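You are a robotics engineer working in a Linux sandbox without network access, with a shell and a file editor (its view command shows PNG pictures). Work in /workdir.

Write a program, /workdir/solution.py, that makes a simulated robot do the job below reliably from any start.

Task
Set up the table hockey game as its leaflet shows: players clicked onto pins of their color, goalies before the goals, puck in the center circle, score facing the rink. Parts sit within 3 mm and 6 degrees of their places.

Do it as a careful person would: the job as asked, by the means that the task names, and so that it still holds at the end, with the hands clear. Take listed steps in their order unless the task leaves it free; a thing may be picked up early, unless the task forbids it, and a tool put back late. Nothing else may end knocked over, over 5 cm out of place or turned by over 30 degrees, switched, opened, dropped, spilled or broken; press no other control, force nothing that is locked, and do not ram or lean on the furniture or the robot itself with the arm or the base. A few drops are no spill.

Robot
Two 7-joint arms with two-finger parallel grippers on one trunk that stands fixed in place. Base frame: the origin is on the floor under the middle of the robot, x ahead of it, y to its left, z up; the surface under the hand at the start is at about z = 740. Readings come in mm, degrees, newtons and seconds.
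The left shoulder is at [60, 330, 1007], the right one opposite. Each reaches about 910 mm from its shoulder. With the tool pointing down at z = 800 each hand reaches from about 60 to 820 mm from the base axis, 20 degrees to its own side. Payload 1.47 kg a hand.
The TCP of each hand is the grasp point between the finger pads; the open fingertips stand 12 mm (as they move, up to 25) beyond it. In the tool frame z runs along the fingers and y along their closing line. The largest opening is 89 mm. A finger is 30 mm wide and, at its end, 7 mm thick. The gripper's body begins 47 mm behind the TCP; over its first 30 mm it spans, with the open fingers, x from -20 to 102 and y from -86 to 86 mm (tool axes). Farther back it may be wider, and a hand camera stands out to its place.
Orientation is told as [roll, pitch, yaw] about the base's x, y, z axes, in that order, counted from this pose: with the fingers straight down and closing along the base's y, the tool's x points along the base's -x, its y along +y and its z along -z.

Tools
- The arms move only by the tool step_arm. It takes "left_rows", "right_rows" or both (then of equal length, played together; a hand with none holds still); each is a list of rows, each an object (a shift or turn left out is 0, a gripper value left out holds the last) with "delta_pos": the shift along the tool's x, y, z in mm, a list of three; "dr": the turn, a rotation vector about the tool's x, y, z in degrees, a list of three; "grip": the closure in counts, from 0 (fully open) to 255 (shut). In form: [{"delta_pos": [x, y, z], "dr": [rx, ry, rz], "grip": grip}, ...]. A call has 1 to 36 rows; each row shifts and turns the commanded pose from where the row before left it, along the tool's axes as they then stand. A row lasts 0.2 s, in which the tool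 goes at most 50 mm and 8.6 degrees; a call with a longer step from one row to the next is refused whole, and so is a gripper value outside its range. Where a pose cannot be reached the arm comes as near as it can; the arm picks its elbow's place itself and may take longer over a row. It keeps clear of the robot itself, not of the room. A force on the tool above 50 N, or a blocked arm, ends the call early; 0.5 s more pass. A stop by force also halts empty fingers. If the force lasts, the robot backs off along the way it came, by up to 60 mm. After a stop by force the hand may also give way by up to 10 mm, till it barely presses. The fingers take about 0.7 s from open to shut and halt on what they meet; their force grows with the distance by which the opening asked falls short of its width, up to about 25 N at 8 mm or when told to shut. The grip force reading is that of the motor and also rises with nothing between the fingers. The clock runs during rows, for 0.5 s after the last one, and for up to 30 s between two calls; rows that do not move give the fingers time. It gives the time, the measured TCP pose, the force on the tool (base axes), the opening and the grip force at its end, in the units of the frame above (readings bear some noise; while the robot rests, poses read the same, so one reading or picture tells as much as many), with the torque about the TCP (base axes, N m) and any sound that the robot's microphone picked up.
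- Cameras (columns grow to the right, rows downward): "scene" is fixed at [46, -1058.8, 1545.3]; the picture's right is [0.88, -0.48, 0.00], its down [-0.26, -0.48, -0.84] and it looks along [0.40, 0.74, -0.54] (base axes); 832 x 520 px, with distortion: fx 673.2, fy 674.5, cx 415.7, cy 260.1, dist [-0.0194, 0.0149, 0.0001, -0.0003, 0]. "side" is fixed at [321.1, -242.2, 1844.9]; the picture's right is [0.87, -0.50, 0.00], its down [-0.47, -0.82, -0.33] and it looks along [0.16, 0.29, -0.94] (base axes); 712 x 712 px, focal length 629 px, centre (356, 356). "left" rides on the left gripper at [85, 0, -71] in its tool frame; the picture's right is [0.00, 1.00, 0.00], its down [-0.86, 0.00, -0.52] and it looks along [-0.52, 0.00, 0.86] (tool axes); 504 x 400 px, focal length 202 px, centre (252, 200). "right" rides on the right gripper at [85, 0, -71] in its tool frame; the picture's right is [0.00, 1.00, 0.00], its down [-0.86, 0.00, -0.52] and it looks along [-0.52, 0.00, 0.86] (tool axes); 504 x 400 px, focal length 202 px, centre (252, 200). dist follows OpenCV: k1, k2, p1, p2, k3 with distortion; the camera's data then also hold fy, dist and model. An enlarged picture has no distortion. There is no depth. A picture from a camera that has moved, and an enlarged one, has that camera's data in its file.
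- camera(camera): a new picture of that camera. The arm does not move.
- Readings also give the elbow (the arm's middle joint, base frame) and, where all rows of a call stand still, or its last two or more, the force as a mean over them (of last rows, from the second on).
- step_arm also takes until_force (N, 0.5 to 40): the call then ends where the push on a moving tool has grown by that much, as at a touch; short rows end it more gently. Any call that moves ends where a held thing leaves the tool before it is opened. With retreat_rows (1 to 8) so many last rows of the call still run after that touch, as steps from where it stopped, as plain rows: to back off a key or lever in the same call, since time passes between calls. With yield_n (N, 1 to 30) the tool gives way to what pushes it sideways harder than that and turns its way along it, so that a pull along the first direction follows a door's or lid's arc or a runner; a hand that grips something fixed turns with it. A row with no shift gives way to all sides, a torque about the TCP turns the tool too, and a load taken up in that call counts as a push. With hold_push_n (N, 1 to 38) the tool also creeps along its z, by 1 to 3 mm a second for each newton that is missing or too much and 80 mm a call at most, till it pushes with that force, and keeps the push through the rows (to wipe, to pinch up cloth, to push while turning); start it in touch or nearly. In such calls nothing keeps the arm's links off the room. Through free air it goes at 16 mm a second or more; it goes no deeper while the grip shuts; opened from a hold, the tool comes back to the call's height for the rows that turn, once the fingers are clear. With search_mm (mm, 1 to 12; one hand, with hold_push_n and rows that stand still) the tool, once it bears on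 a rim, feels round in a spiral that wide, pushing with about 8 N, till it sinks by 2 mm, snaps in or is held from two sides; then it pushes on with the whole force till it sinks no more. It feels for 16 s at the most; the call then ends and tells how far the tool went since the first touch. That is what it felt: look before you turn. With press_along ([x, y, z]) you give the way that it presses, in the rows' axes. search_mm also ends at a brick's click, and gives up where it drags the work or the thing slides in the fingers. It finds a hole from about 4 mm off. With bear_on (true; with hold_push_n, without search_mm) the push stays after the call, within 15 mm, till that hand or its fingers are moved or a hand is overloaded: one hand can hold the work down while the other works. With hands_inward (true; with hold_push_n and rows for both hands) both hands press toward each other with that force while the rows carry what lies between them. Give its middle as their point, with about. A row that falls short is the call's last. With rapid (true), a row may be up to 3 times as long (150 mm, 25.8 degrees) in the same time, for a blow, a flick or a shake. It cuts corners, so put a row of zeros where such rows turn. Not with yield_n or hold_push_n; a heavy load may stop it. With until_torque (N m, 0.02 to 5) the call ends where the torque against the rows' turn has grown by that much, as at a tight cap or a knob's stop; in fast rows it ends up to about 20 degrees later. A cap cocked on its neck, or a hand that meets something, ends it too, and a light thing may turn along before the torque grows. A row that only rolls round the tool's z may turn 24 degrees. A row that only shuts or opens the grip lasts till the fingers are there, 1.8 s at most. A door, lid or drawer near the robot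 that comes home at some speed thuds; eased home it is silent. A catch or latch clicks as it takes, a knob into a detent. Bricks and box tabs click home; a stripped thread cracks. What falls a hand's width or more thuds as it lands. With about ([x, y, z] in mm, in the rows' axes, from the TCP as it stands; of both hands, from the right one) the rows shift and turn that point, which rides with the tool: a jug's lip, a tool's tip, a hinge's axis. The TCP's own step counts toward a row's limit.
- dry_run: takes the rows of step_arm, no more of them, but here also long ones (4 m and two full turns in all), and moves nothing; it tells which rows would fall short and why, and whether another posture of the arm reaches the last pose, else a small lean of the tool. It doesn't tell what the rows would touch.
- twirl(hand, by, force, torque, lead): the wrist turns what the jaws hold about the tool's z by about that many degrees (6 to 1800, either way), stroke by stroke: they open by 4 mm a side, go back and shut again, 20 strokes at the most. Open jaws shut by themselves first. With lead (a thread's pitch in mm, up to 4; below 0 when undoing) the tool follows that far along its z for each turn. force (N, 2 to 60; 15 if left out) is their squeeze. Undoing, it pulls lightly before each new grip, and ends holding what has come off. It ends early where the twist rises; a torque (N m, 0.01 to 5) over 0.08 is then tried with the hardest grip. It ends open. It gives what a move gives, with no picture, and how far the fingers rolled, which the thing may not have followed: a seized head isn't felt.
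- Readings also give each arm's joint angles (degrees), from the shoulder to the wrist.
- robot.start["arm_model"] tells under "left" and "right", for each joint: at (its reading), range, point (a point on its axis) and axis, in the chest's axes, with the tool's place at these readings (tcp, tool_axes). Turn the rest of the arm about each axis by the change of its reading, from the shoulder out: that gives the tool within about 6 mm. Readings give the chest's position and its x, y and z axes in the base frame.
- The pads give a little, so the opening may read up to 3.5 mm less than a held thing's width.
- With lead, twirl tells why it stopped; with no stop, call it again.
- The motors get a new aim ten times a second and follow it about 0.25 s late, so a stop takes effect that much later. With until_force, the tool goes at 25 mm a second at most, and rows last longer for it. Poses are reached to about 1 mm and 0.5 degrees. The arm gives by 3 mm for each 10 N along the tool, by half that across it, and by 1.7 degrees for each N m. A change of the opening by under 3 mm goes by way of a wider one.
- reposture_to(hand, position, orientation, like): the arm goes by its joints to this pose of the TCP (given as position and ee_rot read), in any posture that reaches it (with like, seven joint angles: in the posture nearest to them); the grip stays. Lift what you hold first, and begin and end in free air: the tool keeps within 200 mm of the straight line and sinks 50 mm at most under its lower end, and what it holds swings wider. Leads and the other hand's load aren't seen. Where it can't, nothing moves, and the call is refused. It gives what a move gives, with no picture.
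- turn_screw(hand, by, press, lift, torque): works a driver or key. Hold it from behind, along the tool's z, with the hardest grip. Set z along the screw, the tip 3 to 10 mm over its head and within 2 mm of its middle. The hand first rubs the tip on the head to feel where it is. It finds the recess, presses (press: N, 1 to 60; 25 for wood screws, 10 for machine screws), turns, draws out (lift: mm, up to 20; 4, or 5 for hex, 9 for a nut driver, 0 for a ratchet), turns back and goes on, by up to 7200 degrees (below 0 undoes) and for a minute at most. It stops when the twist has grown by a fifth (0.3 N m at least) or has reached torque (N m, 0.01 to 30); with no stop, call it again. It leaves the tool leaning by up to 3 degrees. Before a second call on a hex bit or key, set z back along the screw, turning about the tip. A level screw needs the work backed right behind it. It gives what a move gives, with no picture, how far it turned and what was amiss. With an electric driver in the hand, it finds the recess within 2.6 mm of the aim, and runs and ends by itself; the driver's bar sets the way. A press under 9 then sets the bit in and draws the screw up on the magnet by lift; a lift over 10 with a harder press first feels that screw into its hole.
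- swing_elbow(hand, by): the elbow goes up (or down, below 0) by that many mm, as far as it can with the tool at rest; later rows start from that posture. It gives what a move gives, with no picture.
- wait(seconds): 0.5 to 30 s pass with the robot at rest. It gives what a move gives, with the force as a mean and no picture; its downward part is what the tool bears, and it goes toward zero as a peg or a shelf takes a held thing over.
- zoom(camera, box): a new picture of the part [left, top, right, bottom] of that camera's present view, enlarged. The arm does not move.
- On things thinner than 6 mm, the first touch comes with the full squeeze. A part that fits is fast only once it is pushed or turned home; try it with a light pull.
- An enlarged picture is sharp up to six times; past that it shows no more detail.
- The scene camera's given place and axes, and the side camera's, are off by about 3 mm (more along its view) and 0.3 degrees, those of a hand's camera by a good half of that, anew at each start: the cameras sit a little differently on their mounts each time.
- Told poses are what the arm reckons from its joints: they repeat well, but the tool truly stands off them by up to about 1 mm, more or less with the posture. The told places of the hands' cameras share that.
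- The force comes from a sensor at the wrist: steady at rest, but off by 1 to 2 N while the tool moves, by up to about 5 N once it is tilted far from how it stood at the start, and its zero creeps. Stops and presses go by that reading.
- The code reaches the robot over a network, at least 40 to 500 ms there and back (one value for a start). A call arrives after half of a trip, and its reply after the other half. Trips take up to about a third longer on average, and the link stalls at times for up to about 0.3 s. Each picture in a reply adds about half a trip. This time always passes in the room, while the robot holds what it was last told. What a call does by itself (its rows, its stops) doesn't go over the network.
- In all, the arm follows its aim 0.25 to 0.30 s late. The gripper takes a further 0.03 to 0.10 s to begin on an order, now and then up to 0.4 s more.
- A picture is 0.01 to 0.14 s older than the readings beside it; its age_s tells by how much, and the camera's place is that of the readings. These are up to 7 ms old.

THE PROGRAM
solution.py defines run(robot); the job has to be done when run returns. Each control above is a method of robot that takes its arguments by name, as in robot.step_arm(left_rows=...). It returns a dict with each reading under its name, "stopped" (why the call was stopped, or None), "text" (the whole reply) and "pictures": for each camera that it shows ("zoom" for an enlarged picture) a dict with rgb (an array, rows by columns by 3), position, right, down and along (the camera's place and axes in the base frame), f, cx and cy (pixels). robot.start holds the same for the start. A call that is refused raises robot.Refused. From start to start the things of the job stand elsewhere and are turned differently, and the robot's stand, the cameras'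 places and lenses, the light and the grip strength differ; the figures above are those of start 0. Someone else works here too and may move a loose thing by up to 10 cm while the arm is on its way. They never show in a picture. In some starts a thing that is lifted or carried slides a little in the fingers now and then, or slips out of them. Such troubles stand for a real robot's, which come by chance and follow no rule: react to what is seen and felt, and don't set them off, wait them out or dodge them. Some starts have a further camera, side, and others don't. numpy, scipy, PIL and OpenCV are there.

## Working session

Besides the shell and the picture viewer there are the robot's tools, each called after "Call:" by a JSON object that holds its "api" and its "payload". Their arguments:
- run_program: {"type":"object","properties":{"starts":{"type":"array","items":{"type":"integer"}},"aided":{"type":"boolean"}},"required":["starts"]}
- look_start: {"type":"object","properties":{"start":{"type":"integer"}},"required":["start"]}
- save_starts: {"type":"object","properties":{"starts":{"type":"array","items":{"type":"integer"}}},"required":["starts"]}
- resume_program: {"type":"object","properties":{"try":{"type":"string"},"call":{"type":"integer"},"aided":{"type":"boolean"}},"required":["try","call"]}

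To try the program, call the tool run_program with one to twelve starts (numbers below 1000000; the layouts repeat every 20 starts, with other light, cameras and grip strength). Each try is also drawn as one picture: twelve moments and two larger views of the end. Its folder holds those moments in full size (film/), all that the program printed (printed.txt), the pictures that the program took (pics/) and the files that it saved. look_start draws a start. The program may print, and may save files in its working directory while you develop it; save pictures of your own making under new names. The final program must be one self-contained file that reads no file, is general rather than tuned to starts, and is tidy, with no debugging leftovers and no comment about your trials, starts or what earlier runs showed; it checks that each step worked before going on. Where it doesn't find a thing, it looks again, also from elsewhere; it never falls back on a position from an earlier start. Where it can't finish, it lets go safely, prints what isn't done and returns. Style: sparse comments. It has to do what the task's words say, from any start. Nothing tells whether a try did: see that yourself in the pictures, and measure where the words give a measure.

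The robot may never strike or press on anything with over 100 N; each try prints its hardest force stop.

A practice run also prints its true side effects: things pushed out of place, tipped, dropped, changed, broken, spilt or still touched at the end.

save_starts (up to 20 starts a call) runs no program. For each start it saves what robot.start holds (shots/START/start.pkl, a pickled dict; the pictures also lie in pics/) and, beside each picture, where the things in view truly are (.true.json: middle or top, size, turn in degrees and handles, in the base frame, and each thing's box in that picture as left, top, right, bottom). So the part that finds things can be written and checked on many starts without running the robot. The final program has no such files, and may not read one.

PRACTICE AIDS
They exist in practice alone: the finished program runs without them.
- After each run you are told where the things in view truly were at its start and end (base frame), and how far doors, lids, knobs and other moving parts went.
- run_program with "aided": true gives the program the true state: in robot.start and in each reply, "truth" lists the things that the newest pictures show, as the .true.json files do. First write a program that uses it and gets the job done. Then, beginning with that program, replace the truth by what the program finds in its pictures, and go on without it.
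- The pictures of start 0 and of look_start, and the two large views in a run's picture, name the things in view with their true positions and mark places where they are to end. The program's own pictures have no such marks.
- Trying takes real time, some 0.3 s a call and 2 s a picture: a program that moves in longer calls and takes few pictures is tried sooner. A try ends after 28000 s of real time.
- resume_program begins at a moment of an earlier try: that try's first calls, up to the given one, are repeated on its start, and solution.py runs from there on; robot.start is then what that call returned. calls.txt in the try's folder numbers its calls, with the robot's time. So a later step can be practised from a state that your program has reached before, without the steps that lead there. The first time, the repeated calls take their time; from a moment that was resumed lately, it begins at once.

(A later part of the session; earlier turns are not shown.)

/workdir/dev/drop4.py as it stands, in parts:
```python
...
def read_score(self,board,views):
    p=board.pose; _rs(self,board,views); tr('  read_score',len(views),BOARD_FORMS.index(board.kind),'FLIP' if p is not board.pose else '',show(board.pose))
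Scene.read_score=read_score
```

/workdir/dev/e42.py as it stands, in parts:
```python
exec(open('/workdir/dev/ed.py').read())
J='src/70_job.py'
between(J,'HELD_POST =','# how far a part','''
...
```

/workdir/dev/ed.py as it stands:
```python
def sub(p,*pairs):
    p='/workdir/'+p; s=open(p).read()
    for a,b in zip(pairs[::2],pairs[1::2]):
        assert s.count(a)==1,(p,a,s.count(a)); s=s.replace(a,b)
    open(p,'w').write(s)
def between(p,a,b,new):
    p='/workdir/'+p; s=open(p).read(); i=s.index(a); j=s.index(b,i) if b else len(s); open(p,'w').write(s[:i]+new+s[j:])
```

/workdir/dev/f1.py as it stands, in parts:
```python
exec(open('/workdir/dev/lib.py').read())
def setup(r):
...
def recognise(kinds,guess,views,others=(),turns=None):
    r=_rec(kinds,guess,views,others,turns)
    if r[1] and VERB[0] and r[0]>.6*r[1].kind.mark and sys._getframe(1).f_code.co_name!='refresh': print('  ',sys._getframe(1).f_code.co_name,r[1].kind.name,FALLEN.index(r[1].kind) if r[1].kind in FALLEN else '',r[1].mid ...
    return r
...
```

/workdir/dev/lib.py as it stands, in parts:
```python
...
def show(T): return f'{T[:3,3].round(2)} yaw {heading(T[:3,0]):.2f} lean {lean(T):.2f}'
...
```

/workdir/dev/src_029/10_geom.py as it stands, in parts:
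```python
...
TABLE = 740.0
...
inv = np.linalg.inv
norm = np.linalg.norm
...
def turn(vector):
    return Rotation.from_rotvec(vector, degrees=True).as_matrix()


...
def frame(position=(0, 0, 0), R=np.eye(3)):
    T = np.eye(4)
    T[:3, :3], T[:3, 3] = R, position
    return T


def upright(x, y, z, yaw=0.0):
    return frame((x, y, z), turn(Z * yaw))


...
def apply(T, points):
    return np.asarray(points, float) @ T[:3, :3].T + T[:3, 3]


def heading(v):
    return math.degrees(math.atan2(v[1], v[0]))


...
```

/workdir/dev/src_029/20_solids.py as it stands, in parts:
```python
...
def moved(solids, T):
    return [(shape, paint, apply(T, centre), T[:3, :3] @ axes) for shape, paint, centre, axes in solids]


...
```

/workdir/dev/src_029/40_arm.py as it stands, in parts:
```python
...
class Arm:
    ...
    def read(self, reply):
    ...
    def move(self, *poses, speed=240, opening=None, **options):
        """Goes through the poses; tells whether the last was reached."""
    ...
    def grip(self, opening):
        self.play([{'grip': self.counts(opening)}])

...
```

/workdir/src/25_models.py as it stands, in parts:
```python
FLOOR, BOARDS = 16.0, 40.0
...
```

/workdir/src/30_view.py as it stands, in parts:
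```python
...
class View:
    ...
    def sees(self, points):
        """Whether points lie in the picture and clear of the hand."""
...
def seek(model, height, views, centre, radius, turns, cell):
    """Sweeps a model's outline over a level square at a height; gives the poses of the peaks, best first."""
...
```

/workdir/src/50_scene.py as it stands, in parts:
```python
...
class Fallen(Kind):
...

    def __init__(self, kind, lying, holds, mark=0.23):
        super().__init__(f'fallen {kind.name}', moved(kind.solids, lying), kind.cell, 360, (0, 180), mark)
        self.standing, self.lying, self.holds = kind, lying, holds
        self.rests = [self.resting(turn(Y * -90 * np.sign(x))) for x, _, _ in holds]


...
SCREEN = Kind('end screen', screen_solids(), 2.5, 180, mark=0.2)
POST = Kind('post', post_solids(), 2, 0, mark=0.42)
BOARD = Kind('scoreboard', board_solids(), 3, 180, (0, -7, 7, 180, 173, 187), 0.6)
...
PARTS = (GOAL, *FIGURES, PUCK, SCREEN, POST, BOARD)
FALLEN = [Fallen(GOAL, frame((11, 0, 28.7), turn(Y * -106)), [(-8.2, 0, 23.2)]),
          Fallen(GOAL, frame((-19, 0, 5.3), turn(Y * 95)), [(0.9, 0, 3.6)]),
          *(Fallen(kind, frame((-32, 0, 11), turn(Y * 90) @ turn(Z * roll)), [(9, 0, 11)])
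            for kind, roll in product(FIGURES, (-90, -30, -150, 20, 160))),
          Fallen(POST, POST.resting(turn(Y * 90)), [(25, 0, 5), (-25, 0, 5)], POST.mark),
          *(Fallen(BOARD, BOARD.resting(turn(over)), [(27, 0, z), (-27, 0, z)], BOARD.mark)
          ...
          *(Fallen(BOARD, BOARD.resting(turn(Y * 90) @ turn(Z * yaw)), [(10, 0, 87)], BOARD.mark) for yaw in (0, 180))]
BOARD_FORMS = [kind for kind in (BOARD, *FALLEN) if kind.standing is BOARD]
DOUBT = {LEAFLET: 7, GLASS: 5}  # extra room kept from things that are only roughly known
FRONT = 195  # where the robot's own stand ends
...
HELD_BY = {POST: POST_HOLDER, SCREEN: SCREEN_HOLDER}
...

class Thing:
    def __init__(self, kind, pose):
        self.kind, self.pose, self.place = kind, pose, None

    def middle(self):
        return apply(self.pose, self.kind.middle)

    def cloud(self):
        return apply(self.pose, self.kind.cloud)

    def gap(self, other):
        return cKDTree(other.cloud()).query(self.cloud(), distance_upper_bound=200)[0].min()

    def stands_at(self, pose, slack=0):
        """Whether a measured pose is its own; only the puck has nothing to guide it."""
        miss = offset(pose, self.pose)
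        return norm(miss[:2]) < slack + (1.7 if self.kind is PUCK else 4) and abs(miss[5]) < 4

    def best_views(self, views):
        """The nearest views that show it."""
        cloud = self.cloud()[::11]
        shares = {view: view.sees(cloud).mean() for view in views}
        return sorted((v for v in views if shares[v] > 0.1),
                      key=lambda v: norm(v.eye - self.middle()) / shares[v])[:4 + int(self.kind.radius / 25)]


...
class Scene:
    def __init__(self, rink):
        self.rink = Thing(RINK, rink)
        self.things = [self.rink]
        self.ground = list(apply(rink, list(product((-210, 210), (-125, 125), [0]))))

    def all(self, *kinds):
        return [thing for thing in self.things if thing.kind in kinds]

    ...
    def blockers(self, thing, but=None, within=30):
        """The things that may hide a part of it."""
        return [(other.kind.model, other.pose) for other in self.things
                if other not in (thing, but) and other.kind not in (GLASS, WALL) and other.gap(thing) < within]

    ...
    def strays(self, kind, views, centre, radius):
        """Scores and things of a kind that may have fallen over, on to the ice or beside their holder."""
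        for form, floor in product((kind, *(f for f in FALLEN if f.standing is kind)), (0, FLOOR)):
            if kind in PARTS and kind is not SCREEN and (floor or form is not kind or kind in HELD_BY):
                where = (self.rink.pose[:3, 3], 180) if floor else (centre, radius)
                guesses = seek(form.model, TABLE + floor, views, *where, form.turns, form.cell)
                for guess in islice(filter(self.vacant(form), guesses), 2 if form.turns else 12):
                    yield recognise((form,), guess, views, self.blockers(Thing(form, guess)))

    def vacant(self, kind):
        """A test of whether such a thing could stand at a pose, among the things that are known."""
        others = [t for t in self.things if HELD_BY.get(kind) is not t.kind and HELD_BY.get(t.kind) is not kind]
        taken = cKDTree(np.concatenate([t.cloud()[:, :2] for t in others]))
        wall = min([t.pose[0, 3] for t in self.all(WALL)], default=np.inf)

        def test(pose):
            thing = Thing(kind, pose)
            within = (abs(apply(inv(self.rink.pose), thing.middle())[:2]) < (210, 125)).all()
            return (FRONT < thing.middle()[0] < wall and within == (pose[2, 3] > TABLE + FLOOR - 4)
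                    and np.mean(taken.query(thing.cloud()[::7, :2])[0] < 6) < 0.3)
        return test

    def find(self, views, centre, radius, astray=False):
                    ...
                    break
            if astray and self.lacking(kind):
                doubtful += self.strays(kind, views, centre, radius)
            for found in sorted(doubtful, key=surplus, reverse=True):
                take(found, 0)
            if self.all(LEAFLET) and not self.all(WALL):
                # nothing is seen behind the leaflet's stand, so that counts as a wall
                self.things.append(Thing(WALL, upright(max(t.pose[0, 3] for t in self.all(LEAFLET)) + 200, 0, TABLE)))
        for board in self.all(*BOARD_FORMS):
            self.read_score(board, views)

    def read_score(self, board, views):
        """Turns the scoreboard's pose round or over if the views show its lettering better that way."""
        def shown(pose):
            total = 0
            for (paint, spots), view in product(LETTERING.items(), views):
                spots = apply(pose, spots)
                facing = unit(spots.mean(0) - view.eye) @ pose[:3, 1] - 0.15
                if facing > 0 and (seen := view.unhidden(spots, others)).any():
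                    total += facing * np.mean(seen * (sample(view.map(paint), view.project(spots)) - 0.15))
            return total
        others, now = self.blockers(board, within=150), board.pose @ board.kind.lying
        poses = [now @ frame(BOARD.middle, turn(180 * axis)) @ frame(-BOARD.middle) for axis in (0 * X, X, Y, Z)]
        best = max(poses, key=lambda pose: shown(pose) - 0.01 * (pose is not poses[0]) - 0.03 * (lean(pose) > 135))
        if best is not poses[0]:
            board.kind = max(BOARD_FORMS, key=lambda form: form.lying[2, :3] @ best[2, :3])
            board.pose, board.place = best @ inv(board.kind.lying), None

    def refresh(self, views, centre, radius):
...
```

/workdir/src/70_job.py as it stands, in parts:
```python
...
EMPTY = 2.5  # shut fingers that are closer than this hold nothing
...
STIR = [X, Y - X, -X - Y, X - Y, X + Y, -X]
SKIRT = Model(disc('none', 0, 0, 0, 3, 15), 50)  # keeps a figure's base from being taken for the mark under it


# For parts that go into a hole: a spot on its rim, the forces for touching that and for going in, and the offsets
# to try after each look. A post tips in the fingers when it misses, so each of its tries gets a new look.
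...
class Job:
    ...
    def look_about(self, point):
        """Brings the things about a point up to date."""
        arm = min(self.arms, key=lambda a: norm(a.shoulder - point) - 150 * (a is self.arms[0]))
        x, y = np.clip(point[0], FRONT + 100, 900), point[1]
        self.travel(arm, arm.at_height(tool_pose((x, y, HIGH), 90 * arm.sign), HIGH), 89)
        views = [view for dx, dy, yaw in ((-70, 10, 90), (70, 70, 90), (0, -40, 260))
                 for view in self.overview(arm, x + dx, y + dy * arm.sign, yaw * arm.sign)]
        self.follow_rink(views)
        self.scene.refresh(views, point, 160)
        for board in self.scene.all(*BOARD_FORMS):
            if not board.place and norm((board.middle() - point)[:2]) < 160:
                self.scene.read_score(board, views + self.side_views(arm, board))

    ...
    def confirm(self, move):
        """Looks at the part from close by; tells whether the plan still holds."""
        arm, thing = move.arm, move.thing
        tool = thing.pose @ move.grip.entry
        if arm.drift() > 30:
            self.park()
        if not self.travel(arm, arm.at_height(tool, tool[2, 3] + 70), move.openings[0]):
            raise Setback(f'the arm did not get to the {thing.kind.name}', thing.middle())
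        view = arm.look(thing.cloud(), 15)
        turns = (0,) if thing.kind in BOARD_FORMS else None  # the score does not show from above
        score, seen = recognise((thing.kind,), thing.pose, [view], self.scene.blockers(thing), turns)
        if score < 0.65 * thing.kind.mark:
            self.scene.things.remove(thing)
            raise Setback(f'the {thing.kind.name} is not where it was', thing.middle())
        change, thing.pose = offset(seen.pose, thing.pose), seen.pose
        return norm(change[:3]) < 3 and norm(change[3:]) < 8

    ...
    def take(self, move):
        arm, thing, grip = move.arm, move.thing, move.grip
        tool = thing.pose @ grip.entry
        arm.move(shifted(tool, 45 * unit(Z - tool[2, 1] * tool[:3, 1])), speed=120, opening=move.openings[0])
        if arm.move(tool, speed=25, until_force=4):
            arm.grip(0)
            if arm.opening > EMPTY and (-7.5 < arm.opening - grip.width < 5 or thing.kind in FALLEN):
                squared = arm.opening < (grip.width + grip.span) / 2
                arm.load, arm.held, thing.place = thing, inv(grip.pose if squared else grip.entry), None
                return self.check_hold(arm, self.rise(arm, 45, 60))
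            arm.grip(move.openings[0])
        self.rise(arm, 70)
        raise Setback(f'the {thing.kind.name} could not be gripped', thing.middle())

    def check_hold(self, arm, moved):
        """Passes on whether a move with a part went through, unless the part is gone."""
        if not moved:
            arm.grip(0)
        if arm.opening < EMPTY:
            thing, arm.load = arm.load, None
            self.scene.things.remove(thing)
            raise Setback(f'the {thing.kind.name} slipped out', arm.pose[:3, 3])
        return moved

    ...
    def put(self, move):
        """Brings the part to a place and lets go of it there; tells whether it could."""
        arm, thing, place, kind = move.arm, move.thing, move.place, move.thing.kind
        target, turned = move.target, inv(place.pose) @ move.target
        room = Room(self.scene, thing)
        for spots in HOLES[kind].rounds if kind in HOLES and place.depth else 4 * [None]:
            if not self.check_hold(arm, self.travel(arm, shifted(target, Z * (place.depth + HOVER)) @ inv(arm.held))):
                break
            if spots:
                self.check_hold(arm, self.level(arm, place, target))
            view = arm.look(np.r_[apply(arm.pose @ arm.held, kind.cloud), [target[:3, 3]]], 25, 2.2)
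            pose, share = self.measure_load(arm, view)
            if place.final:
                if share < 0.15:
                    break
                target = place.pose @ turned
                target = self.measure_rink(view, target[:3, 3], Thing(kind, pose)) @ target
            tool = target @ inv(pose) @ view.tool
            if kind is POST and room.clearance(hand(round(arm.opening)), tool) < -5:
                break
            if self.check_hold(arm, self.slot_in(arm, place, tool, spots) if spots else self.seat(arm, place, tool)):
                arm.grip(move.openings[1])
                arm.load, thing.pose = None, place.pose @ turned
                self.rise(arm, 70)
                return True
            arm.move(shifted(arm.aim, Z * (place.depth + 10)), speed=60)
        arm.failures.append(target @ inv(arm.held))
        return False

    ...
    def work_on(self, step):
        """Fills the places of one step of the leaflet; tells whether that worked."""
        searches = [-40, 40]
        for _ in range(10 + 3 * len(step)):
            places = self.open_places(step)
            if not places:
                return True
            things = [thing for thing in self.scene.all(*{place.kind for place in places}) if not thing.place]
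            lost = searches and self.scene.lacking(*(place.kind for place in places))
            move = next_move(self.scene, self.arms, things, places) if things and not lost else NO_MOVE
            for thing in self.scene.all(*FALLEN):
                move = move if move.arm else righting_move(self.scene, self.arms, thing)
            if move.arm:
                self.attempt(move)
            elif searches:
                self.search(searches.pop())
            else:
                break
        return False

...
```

```bash
cd /workdir; for s in 76 64 70; do echo == $s; grep -E "MOVE f|seat|SETBACK|width|read_score.*FLIP|rec (confirm) f|rec strays f|heard|OPENING|FOUND.*'" runs/036_start$s/trace.txt | awk '!/rec strays/ || $NF>0.6' | cut -c1-200 | sed 's/  */ /g; s/ J \[.*//; s/ depth 0//; s/ lean 0.0//g' | tr '\n' '|' | cut -c1-4200; echo; done
```

```text
== 76
 90 190.8 width 9.5| 91 192.8 SETBACK FORCED DROP post 14| 95 205.3 width 0.0| 95 205.3 SETBACK the post slipped out (array([ 469.7, -119.6, 920.3]),)| 105 219.6 rec strays fallen post v 47 [ 1.9 -0.3 -179.4] 0.72| 110 237.9 width 9.5| 123 264.3 seat True [ 0.7 0.9 -0. ] 9.5| 126 267.4 MOVE fallen post left cost 3.2 from [ 431.5 -122.7 756. ] yaw -179.4 to [ 289. -101.3 789.9] yaw 82.7 lean 90.0 grip [-27.2 0. 29.2] spin 0 tilt 10 w 9.9 (26, 20) 2| 131 285.5 rec confirm fallen post v 58 [-0.3 -0.1 -0.2] 0.74| 134 292.0 width 10.1| 139 305.3 seat False [ 3.9 -2.4 15.3] 10.1| 140 306.3 width 10.1| 147 317.2 seat True [ 1.5 -0.8 0.3] 10.1| 160 338.6 MOVE fallen post left cost 3.4 from [393.1 -51.5 756.1] yaw -0.0 to [288.4 -98.8 789.9] yaw -97.3 lean 90.0 grip [31.4 0. 31.3] spin 0 tilt 30 w 9.9 (20, 20) 2s| 163 355.8 rec confirm fallen post v 67 [ -0.9 1. -179.8] 0.45| 163 355.8 MOVE fallen post left cost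 4.8 from [392.2 -50.5 756.1] yaw -179.8 to [288.4 -98.8 789.9] yaw 82.7 lean 90.0 grip [-31.4 -0. 31.3] spin -180 tilt 30 w 9.9 (20, 20) 2s| 169 384.0 rec confirm fallen post v 68 [ -1. -1.7 180. ] 0.49| 169 384.0 MOVE fallen post left cost 3.4 from [391.2 -52.2 756.1] yaw 0.1 to [ 289. -101.3 789.9] yaw -97.3 lean 90.0 grip [27.2 0. 29.2] spin -180 tilt 10 w 9.9 (20, 20) 2s| 171 393.4 rec confirm fallen post v 69 [ 2.9 0.3 -180. ] 0.46| 171 393.4 MOVE fallen post left cost 3.4 from [394.1 -52. 756.1] yaw -179.9 to [ 289. -101.3 789.9] yaw 82.7 lean 90.0 grip [-27.2 0. 29.2] spin 0 tilt 10 w 9.9 (20, 20) 2s| 173 397.2 rec confirm fallen post v 70 [-0.6 1.3 0.1] 0.42| 176 403.7 width 0.0| 178 406.8 SETBACK the fallen post could not be gripped (array([393.5, -50.6, 761.1]),)| 196 453.0 width 10.1| 209 475.5 seat True [1.2 0.1 0.4] 10.1| 217 489.1 width 22.0| 218 491.1 SETBACK FORCED DROP scoreboard -48| 222 502.1 width 0.0| 222 502.1 SETBACK the scoreboard slipped out (array([ 342.8, -501. , 853.7]),)| 232 520.5 rec strays fallen scoreboard v 83 [-4.5 2.1 1.4] 0.82| 232 520.5 rec strays fallen scoreboard v 83 [-4.5 5.2 1.4] 0.72| 232 520.5 read_score 6 2 FLIP [ 350.3 -489.9 739.9] yaw 149.6| 232 520.5 MOVE fallen scoreboard right cost 3.2 from [ 350.3 -489.9 739.9] yaw 149.6 to [283.8 -93.4 799.9] yaw 82.7 lean 90.0 grip [-28.9 0. 27.5] spin 0 tilt 10 w 46.0 (62, 5| 234 533.4 rec confirm fallen scoreboard v 89 [-0. 0.7 0.1] 0.81| 237 539.9 width 46.1| 242 554.8 seat True [ 0. 0.3 -0.3] 46.1| 254 575.1 FOUND 26 lacking ['scoreboard'] 7s| 311 667.8 rec strays fallen scoreboard v 97 [ -2.9 -0.2 165.4] 0.80| 311 667.8 rec strays fallen scoreboard v 97 [ -3.1 -0.1 165.5] 0.93| 311 667.8 read_score 36 4 FLIP [ 292.3 -100.1 739.9] yaw 58.8| 311 667.8 MOVE fallen scoreboard right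 cost 5.9 from [ 292.3 -100.1 739.9] yaw 58.8 to [ 505.4 -502.9 762.9] yaw -97.3 lean 90.0 grip [18.3 -0. 96.9] spin -180 tilt 40 w 22.1 (38| 315 710.5 rec confirm fallen scoreboard v 133 [ 0.5 -0.4 1.2] 0.94| 318 717.0 width 22.0| 323 731.4 seat True [ 0.8 -0.4 0.1] 22.0| 336 756.5 rec strays fallen scoreboard v 135 [-1. 4. -0.2] 0.65| 336 756.5 rec strays fallen scoreboard v 135 [-2.7 1.6 -1.4] 0.65| 336 756.5 rec strays fallen scoreboard v 135 [ 2.8 -0.2 -5.8] 0.66| 346 792.8 width 22.0| 351 805.4 seat True [ 1.1 0.9 -0.2] 22.0|

== 64
 90 163.1 width 9.6| 91 164.8 SETBACK FORCED DROP post 14| 95 172.5 width 0.0| 95 172.5 SETBACK the post slipped out (array([ 457.4, -503.6, 904.1]),)| 105 187.3 rec strays fallen post v 47 [-0.2 -0.9 1.2] 0.87| 110 202.2 width 9.6| 124 223.7 seat True [ 0.1 0.1 -0.3] 9.6| 127 226.2 MOVE fallen post right cost 0.0 from [ 477.2 -470.5 740. ] yaw -121.9 to [ 423.7 -516.2 790. ] yaw -124.2 lean 90.0 grip [25. 0. 26.9] spin -180 tilt 0 w 9.9 (26, 20)| 129 231.6 rec confirm fallen post v 58 [-0.1 0.4 -0.2] 0.87| 132 236.8 width 9.9| 138 251.3 seat True [-0.2 0.5 -0.6] 9.9| 150 269.4 FOUND 26 lacking ['post'] 1s| 215 369.2 width 9.9| 229 394.3 seat True [1.1 0.6 0.6] 9.9| 237 405.7 width 22.1| 238 407.5 SETBACK FORCED DROP scoreboard -48| 242 416.0 width 0.0| 242 416.0 SETBACK the scoreboard slipped out (array([ 429.7, -549.2, 854.6]),)| 252 431.8 rec strays fallen scoreboard v 108 [-1.8 0.7 1.4] 0.85| 252 431.8 rec strays fallen scoreboard v 108 [1.2 0.8 1.4] 0.79| 252 431.8 read_score 6 2 FLIP [ 436.9 -536.5 740. ] yaw 149.7| 252 431.8 MOVE fallen scoreboard right cost 7.9 from [ 436.9 -536.5 740. ] yaw 149.7 to [ 666.2 -533. 800. ] yaw 55.8 lean 90.0 grip [20.6 0. 29.9] spin 0 tilt 35 w 46.0 (62, 5| 254 442.9 rec confirm fallen scoreboard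 v 114 [-0.4 -0.1 0.2] 0.87| 257 448.6 width 45.9| 262 459.3 seat True [ 0.8 0.1 -0.5] 45.9| 275 479.6 FOUND 26 lacking ['scoreboard'] 5s| 333 548.6 rec strays fallen scoreboard v 122 [ 2. -1. 179.7] 0.84| 333 548.6 rec strays fallen scoreboard v 122 [ 2. -1. -0.2] 0.81| 333 548.6 MOVE fallen scoreboard right cost 8.9 from [ 666.4 -521.3 740.1] yaw 179.7 to [ 491.5 -169.3 756. ] yaw -60.2 grip [ 10. 0. 100.] spin 0 tilt 0 w 22.1 (38, 32| 337 588.7 rec confirm fallen scoreboard v 158 [-0.1 0.3 -0.2] 0.94| 340 593.9 width 22.1| 345 604.4 seat True [ 0.8 -0.3 -0. ] 22.1| 357 619.8 rec strays fallen scoreboard v 160 [ -1.5 0.3 179.7] 0.92| 357 619.8 rec strays fallen scoreboard v 160 [-1.5 0.3 -0.3] 0.92| 361 638.0 read_score 8 4 FLIP [ 492. -168.9 755.9] yaw -60.3| 361 638.0 MOVE fallen scoreboard right cost 4.5 from [ 492. -168.9 755.9] yaw -60.3 to [ 644.5 -449.9 763. ] yaw -124.2 lean 90.0 grip [19.2 0. 96.2] spin 0 tilt 45 w 22.1 (38,| 363 643.0 rec confirm fallen scoreboard v 168 [ 0.1 -0.1 -0.2] 1.00| 366 648.2 width 22.1| 371 659.0 seat True [ 0.6 0.5 -0.2] 22.1| 383 676.7 rec strays fallen scoreboard v 170 [-2.4 1.9 -0.2] 0.89| 383 676.7 rec strays fallen scoreboard v 170 [-2.9 1.5 0.2] 0.72| 383 676.7 rec strays fallen scoreboard v 170 [-2.5 2. -0.2] 0.89| 383 676.7 rec strays fallen scoreboard v 170 [2.5 1.6 0.2] 0.64| 383 676.7 MOVE fallen scoreboard right cost 0.0 from [ 419. -209.3 756. ] yaw 179.8 to [ 446.2 -510.1 800. ] yaw 55.8 lean 90.0 grip [-27. -0. 27.2] spin 0 tilt 0 w 46.0 (62,| 385 690.6 rec confirm fallen scoreboard v 176 [-1.5 1.2 0.1] 0.28| 385 690.6 SETBACK the fallen scoreboard is not where it was (array([ 419. , -209.3, 767. ]),)| 395 705.2 rec strays fallen scoreboard v 177 [ 0.4 2.9 179.8] 0.64| 395 705.2 FOUND 26 lacking ['scoreboard'] 7s| 459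 800.7 width 22.1| 464 810.9 seat True [1.1 0.4 0.3] 22.1|

== 70
 81 131.2 read_score 36 0 FLIP [ 685.7 -431.8 739.7] yaw -90.1| 88 180.1 width 9.9| 89 182.0 SETBACK FORCED DROP post -14| 93 194.5 width 0.0| 93 194.5 SETBACK the post slipped out (array([470. , 141.8, 902.7]),)| 107 224.2 rec strays fallen post v 47 [ -1.8 0.7 -179.7] 0.73| 115 245.6 width 9.9| 129 267.6 seat True [-0.2 0.3 -0.3] 9.9| 132 270.7 MOVE fallen post right cost 1.4 from [496.2 130.5 740. ] yaw -11.1 to [439.8 -30. 790.1] yaw 21.0 lean 90.0 grip [-27.2 0. 29.2] spin 0 tilt 10 w 9.9 (26, 20) 1s| 134 281.0 rec confirm fallen post v 58 [ 0.5 1.4 -179.9] 0.75| 134 281.0 MOVE fallen post right cost 1.4 from [496.6 132. 739.9] yaw 169.0 to [439.8 -30. 790.1] yaw -159.0 lean 90.0 grip [27.2 0. 29.2] spin -180 tilt 10 w 9.9 (26, 20) 1s| 136 284.4 rec confirm fallen post v 59 [ 0.1 -0.3 0. ] 0.78| 139 290.3 width 9.9| 144 301.8 seat True [ 0.1 0.1 -2.8] 9.9| 156 321.1 FOUND 26 lacking ['post'] 2s| 221 432.2 width 9.9| 235 458.8 seat True [0.4 0. 0.2] 9.9| 243 474.0 width 22.0| 244 476.0 SETBACK FORCED DROP scoreboard 48| 249 494.1 width 0.0| 249 494.1 SETBACK the scoreboard slipped out (array([516.3, 91.9, 877.4]),)| 261 524.9 rec strays fallen scoreboard v 109 [-0.6 -1.3 0.1] 0.61| 261 524.9 rec strays fallen scoreboard v 109 [ 3. -2. 0.3] 0.67| 261 524.9 rec strays fallen scoreboard v 109 [-0.6 0.7 2.5] 0.72| 261 524.9 MOVE fallen purple skater left cost 20.2 from [526.4 225. 740. ] yaw 96.2 to [ 643. -121. 756.1] yaw -149.7 grip [ 0.5 -10. 24.1] spin 90 tilt 10 w 65.0 (7| 265 563.9 rec confirm fallen purple skater v 115 [ 2.6 -0.9 -2.2] 0.46| 268 570.4 width 64.2| 273 582.5 seat True [-0.4 0.4 -0.1] 64.2| 286 607.5 MOVE fallen scoreboard left cost 4.6 from [512.7 149.6 739.9] yaw 2.5 to [574.6 154.9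 800.1] yaw -159.0 lean 90.0 grip [28.9 -0. 27.5] spin -180 tilt 10 w 46.0 (56, 56) 2| 288 633.1 rec confirm fallen scoreboard v 123 [-0.7 -0.2 0.1] 0.88| 291 639.5 width 46.0| 296 651.6 seat True [-0.6 -0. -0.2] 46.0| 309 676.3 rec strays fallen scoreboard v 125 [ 0.2 -0.4 -179.7] 0.81| 309 676.3 rec strays fallen scoreboard v 125 [ 0.2 -0.5 -179.7] 0.82| 313 694.0 MOVE fallen purple skater left cost 5.0 from [ 644.9 -126.9 756. ] yaw -151.2 to [642. 174.1 772.1] yaw -159.0 lean 90.0 grip [18.1 0. 30.5] spin 0 tilt 45 w 26.8 (43,| 315 701.7 rec confirm fallen purple skater v 133 [ 0.6 -0.2 -1.2] 0.59| 318 707.6 width 23.9| 323 719.0 seat True [0. 0.2 1.9] 23.9| 339 754.5 MOVE fallen scoreboard right cost 10.2 from [575. 143.5 739.7] yaw -179.3 to [ 642.1 -119.8 756.1] yaw -149.7 grip [12.3 0. 99.8] spin 0 tilt 10 w 22.1 (38, 3| 342 769.1 rec confirm fallen scoreboard v 143 [-1. 0.2 -0.6] 0.94| 345 775.2 width 22.0| 350 784.6 seat True [ 0.4 0.8 -1.1] 22.0| 362 802.4 rec strays fallen scoreboard v 145 [-0.7 -2.6 11.5] 0.73| 362 802.4 rec strays fallen scoreboard v 145 [-0.6 -2.9 -4. ] 0.85| 366 824.9 MOVE fallen scoreboard left cost 5.2 from [ 643.4 -119.8 755.9] yaw -150.7 to [464.3 203.3 763.1] yaw -159.0 lean 90.0 grip [19.9 0. 95.3] spin 0 tilt 50 w 22.1 (38, 32| 370 838.9 rec confirm fallen scoreboard v 153 [0.2 0.3 0.7] 1.00| 373 844.9 width 22.0| 378 857.4 seat True [-0. -0.3 -0.9] 22.0| 402 913.2 width 22.0| 407 925.3 seat True [ 0.3 1. -0.7] 22.0|
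```

```bash
cd /workdir; cat > dev/e43.py <<'EOF'
exec(open('/workdir/dev/ed.py').read())
J='src/70_job.py'; S='src/50_scene.py'
sub(S,"""moved(kind.solids, lying), kind.cell, 360, (0, 180), mark)
""","""moved(kind.solids, lying), kind.cell, 360, tries, mark)
""","holds, mark=0.23):","holds, mark=0.23, tries=(0, 180)):",
"[(25, 0, 5), (-25, 0, 5)], POST.mark),","[(25, 0, 5), (-25, 0, 5)], 0.6, (0,)),",
"""    def best_views(self, views):""","""    def settle(self, pose):
        \"\"\"Takes the form, standing or fallen, that is nearest to a pose of the part, and comes to rest in it.\"\"\"
        part = self.kind.standing
        if part is POST and pose[2, 2] < -0.5:
            pose = pose @ frame(2 * part.middle, turn(X * 180))
        self.kind = max(forms(part), key=lambda form: form.lying[2, :3] @ pose[2, :3])
        (x, y), along = (pose @ inv(self.kind.lying))[:2, 3], pose[:3, :3] @ self.kind.lying[0, :3]
        self.pose, self.place = upright(x, y, apply(pose, part.cloud)[:, 2].min(), heading(along)), None

    def best_views(self, views):""",
"BOARD_FORMS = [kind for kind in (BOARD, *FALLEN) if kind.standing is BOARD]\n","",
"""class Thing:
""","""def forms(part):
    return [form for form in (part, *FALLEN) if form.standing is part]


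class Thing:
""",
"""        self.things = [self.rink]
""","""        self.things, self.phantoms = [self.rink], []
""",
"for board in self.all(*BOARD_FORMS):","for board in self.all(*forms(BOARD)):",
"""            board.kind = max(BOARD_FORMS, key=lambda form: form.lying[2, :3] @ best[2, :3])
            board.pose, board.place = best @ inv(board.kind.lying), None
""","""            board.settle(best)
""")
between(S,"        for form, floor in product((kind, *(f","    def vacant(",'''        def likely(thing):
            shown = np.any([view.sees(thing.cloud()[::7]) for view in views], 0).mean() > 0.9
            return shown and all(norm(thing.middle() - spot) > 8 for spot in self.phantoms)
        for form, floor in product(forms(kind), (0, FLOOR)):
            if kind in PARTS and kind is not SCREEN and (floor or form is not kind or kind in HELD_BY):
                where = (self.rink.pose[:3, 3], 180) if floor else (centre, radius)
                guesses = filter(self.vacant(form), seek(form.model, TABLE + floor, views, *where, form.turns, form.cell))
                for thing in islice(filter(likely, (Thing(form, T) for T in guesses)), 2 if form.turns else 12):
                    yield recognise((form,), thing.pose, views, self.blockers(thing))

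''')
sub(S,"""                guesses = filter(self.vacant(form), seek(form.model, TABLE + floor, views, *where, form.turns, form.cell))
                for thing in islice(filter(likely, (Thing(form, T) for T in guesses)), 2 if form.turns else 12):
""","""                guesses = seek(form.model, TABLE + floor, views, *where, form.turns, form.cell)
                things = (Thing(form, guess) for guess in filter(self.vacant(form), guesses))
                for thing in islice(filter(likely, things), 2 if form.turns else 12):
""")
sub(J,"self.scene.all(*BOARD_FORMS)","self.scene.all(*forms(BOARD))","thing.kind in BOARD_FORMS","thing.kind.standing is BOARD",
"""            arm.grip(move.openings[0])
        self.rise""","""            if arm.opening < EMPTY:
                self.scene.things.remove(thing)
                self.scene.phantoms.append(thing.middle())
            arm.grip(move.openings[0])
        self.rise""",
"                arm.grip(move.openings[1])\n","                arm.grip(max(move.openings[1], arm.opening + 5))\n",
"""            self.scene.things.remove(thing)
            return self.look_about(thing.middle())""","""            thing.settle(thing.pose @ kind.lying)
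            return self.look_about(thing.middle())""",
"range(10 + 3 * len(step))","range(15 + 3 * len(step))",
"under it\n\n\n# For","under it\n\n# For")
EOF
python3 dev/e43.py; awk 'length>120{print FILENAME": "FNR}' src/*.py; sed -i 's/BOARD_FORMS/forms(BOARD)/g' dev/f2.py dev/drop4.py; export OMP_NUM_THREADS=1 OPENBLAS_NUM_THREADS=1; cat > dev/f4.py <<'EOF'
exec(open('/workdir/dev/lib.py').read())
for k in FALLEN:
    for rest in (np.eye(4),*k.rests):
        t=Thing(k,upright(500,100,740,30)@rest); m=t.middle(); c=t.cloud(); t.settle(t.pose@k.lying)
        print(k.name[7:],'->',t.kind.name,forms(k.standing).index(t.kind),show(t.pose),'gap',cKDTree(c).query(t.cloud())[0].max().round(1))
EOF
python3 dev/f4.py | awk '!/orange|purple goalie/'; python3 dev/f1.py 031_start117 430 437 p 17 "(585,19,800)" 0;  python3 dev/f1.py 031_start113 390 397 b 19 "(711,-400,800)" 0
```

```text
goal -> fallen goal 1 [500. 100. 740.] yaw 30.00 lean 0.00 gap 0.0
goal -> goal 0 [510.57 106.1  740.  ] yaw 30.00 lean 0.00 gap 11.8
goal -> fallen goal 2 [500.   100.   739.52] yaw 30.00 lean 0.00 gap 0.5
goal -> goal 0 [510.01 105.78 740.  ] yaw 30.00 lean 0.00 gap 3.1
purple skater -> fallen purple skater 1 [500.  100.  740.4] yaw 30.00 lean 0.00 gap 0.4
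purple skater -> purple skater 0 [501.98 102.87 740.  ] yaw -60.00 lean 0.00 gap 0.0
purple skater -> fallen purple skater 2 [500.   100.   739.98] yaw 30.00 lean 0.00 gap 0.0
purple skater -> purple skater 0 [497.82 105.75 740.  ] yaw 0.00 lean 0.00 gap 0.0
purple skater -> fallen purple skater 3 [500.   100.   739.98] yaw 30.00 lean 0.00 gap 0.0
purple skater -> purple skater 0 [505.1 102.6 740. ] yaw -120.00 lean 0.00 gap 0.0
purple skater -> fallen purple skater 4 [500.   100.   730.03] yaw 30.00 lean 0.00 gap 10.0
purple skater -> purple skater 0 [495.69  98.49 740.  ] yaw 50.00 lean 0.00 gap 0.0
purple skater -> fallen purple skater 5 [500.   100.   737.63] yaw 30.00 lean 0.00 gap 2.4
purple skater -> purple skater 0 [502.11  94.98 740.  ] yaw -170.00 lean 0.00 gap 0.0
post -> fallen post 1 [500. 100. 740.] yaw 30.00 lean 0.00 gap 0.0
post -> post 0 [500. 100. 740.] yaw 30.00 lean 0.00 gap 0.0
post -> post 0 [500. 100. 740.] yaw -150.00 lean 0.00 gap 0.3
scoreboard -> fallen scoreboard 1 [500. 100. 740.] yaw 30.00 lean 0.00 gap 0.0
scoreboard -> fallen scoreboard 5 [500. 100. 740.] yaw -60.00 lean 0.00 gap 0.0
scoreboard -> fallen scoreboard 4 [500. 100. 740.] yaw -60.00 lean 0.00 gap 0.0
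scoreboard -> fallen scoreboard 2 [500. 100. 740.] yaw 30.00 lean 0.00 gap 0.0
scoreboard -> fallen scoreboard 5 [500. 100. 740.] yaw 120.00 lean 0.00 gap 0.0
scoreboard -> fallen scoreboard 4 [500. 100. 740.] yaw 120.00 lean 0.00 gap 0.0
scoreboard -> fallen scoreboard 3 [500. 100. 740.] yaw 30.00 lean 0.00 gap 0.0
scoreboard -> fallen scoreboard 4 [500. 100. 740.] yaw 30.00 lean 0.00 gap 0.0
scoreboard -> fallen scoreboard 5 [500. 100. 740.] yaw -150.00 lean 0.00 gap 0.0
scoreboard -> fallen scoreboard 4 [500. 100. 740.] yaw 30.00 lean 0.00 gap 0.0
scoreboard -> scoreboard 0 [499.98 100.04 740.  ] yaw 30.00 lean 0.00 gap 0.0
scoreboard -> fallen scoreboard 5 [500. 100. 740.] yaw 30.00 lean 0.00 gap 0.0
scoreboard -> scoreboard 0 [500.02  99.96 740.  ] yaw -150.00 lean 0.00 gap 0.0
   strays post  [406.67 -35.64 806.  ] -0 0.32 True
   strays post  [485.67 117.57 806.01] -0 0.33 True
   strays post  [438.21 -84.43 806.  ] 0 0.27 True
   strays post  [552.93  47.41 806.  ] -0 0.40 True
   strays post  [437.64  66.49 806.01] -0 0.29 True
   strays fallen post 22 [564.81   8.01 760.98] -91 0.90 True
   strays fallen post 22 [505.94  38.06 760.95] -0 0.49 True
2.3693277835845947 s 6
FOUND post False [ 593.73 -313.73  795.05] [ 593.73 -313.73  745.05] yaw 88.38 lean 0.00
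FOUND fallen post 22 [564.81   8.01 760.98] [564.81   8.01 755.98] yaw -91.45 lean 0.00
   find scoreboard  [ 713.91 -435.46  763.05] 90 0.55 True
   find scoreboard  [ 725.07 -434.71  763.01] 98 0.48 True
   find scoreboard  [ 694.96 -501.5   763.04] 41 0.39 True
   find scoreboard  [ 747.4  -389.7   762.96] 179 0.45 False
   strays fallen scoreboard 23 [ 725.36 -435.81  751.06] 90 0.49 True
   strays fallen scoreboard 23 [ 707.61 -436.58  751.11] 90 0.71 True
   strays fallen scoreboard 24 [ 723.08 -436.13  751.04] -86 0.53 True
   strays fallen scoreboard 24 [ 710.18 -437.18  750.97] 90 0.79 True
   strays fallen scoreboard 25 [ 716.43 -435.51  762.97] 90 0.57 True
   strays fallen scoreboard 26 [ 712.93 -484.49  800.02] 6 0.52 True
   strays fallen scoreboard 26 [ 705.25 -392.63  800.  ] -151 0.41 True
   strays fallen scoreboard 27 [ 705.02 -435.34  800.  ] -33 0.54 True
4.343908786773682 s 6
FOUND fallen scoreboard 24 [ 710.18 -437.18  750.97] [ 710.18 -437.18  739.92] yaw 90.06 lean 0.00
```

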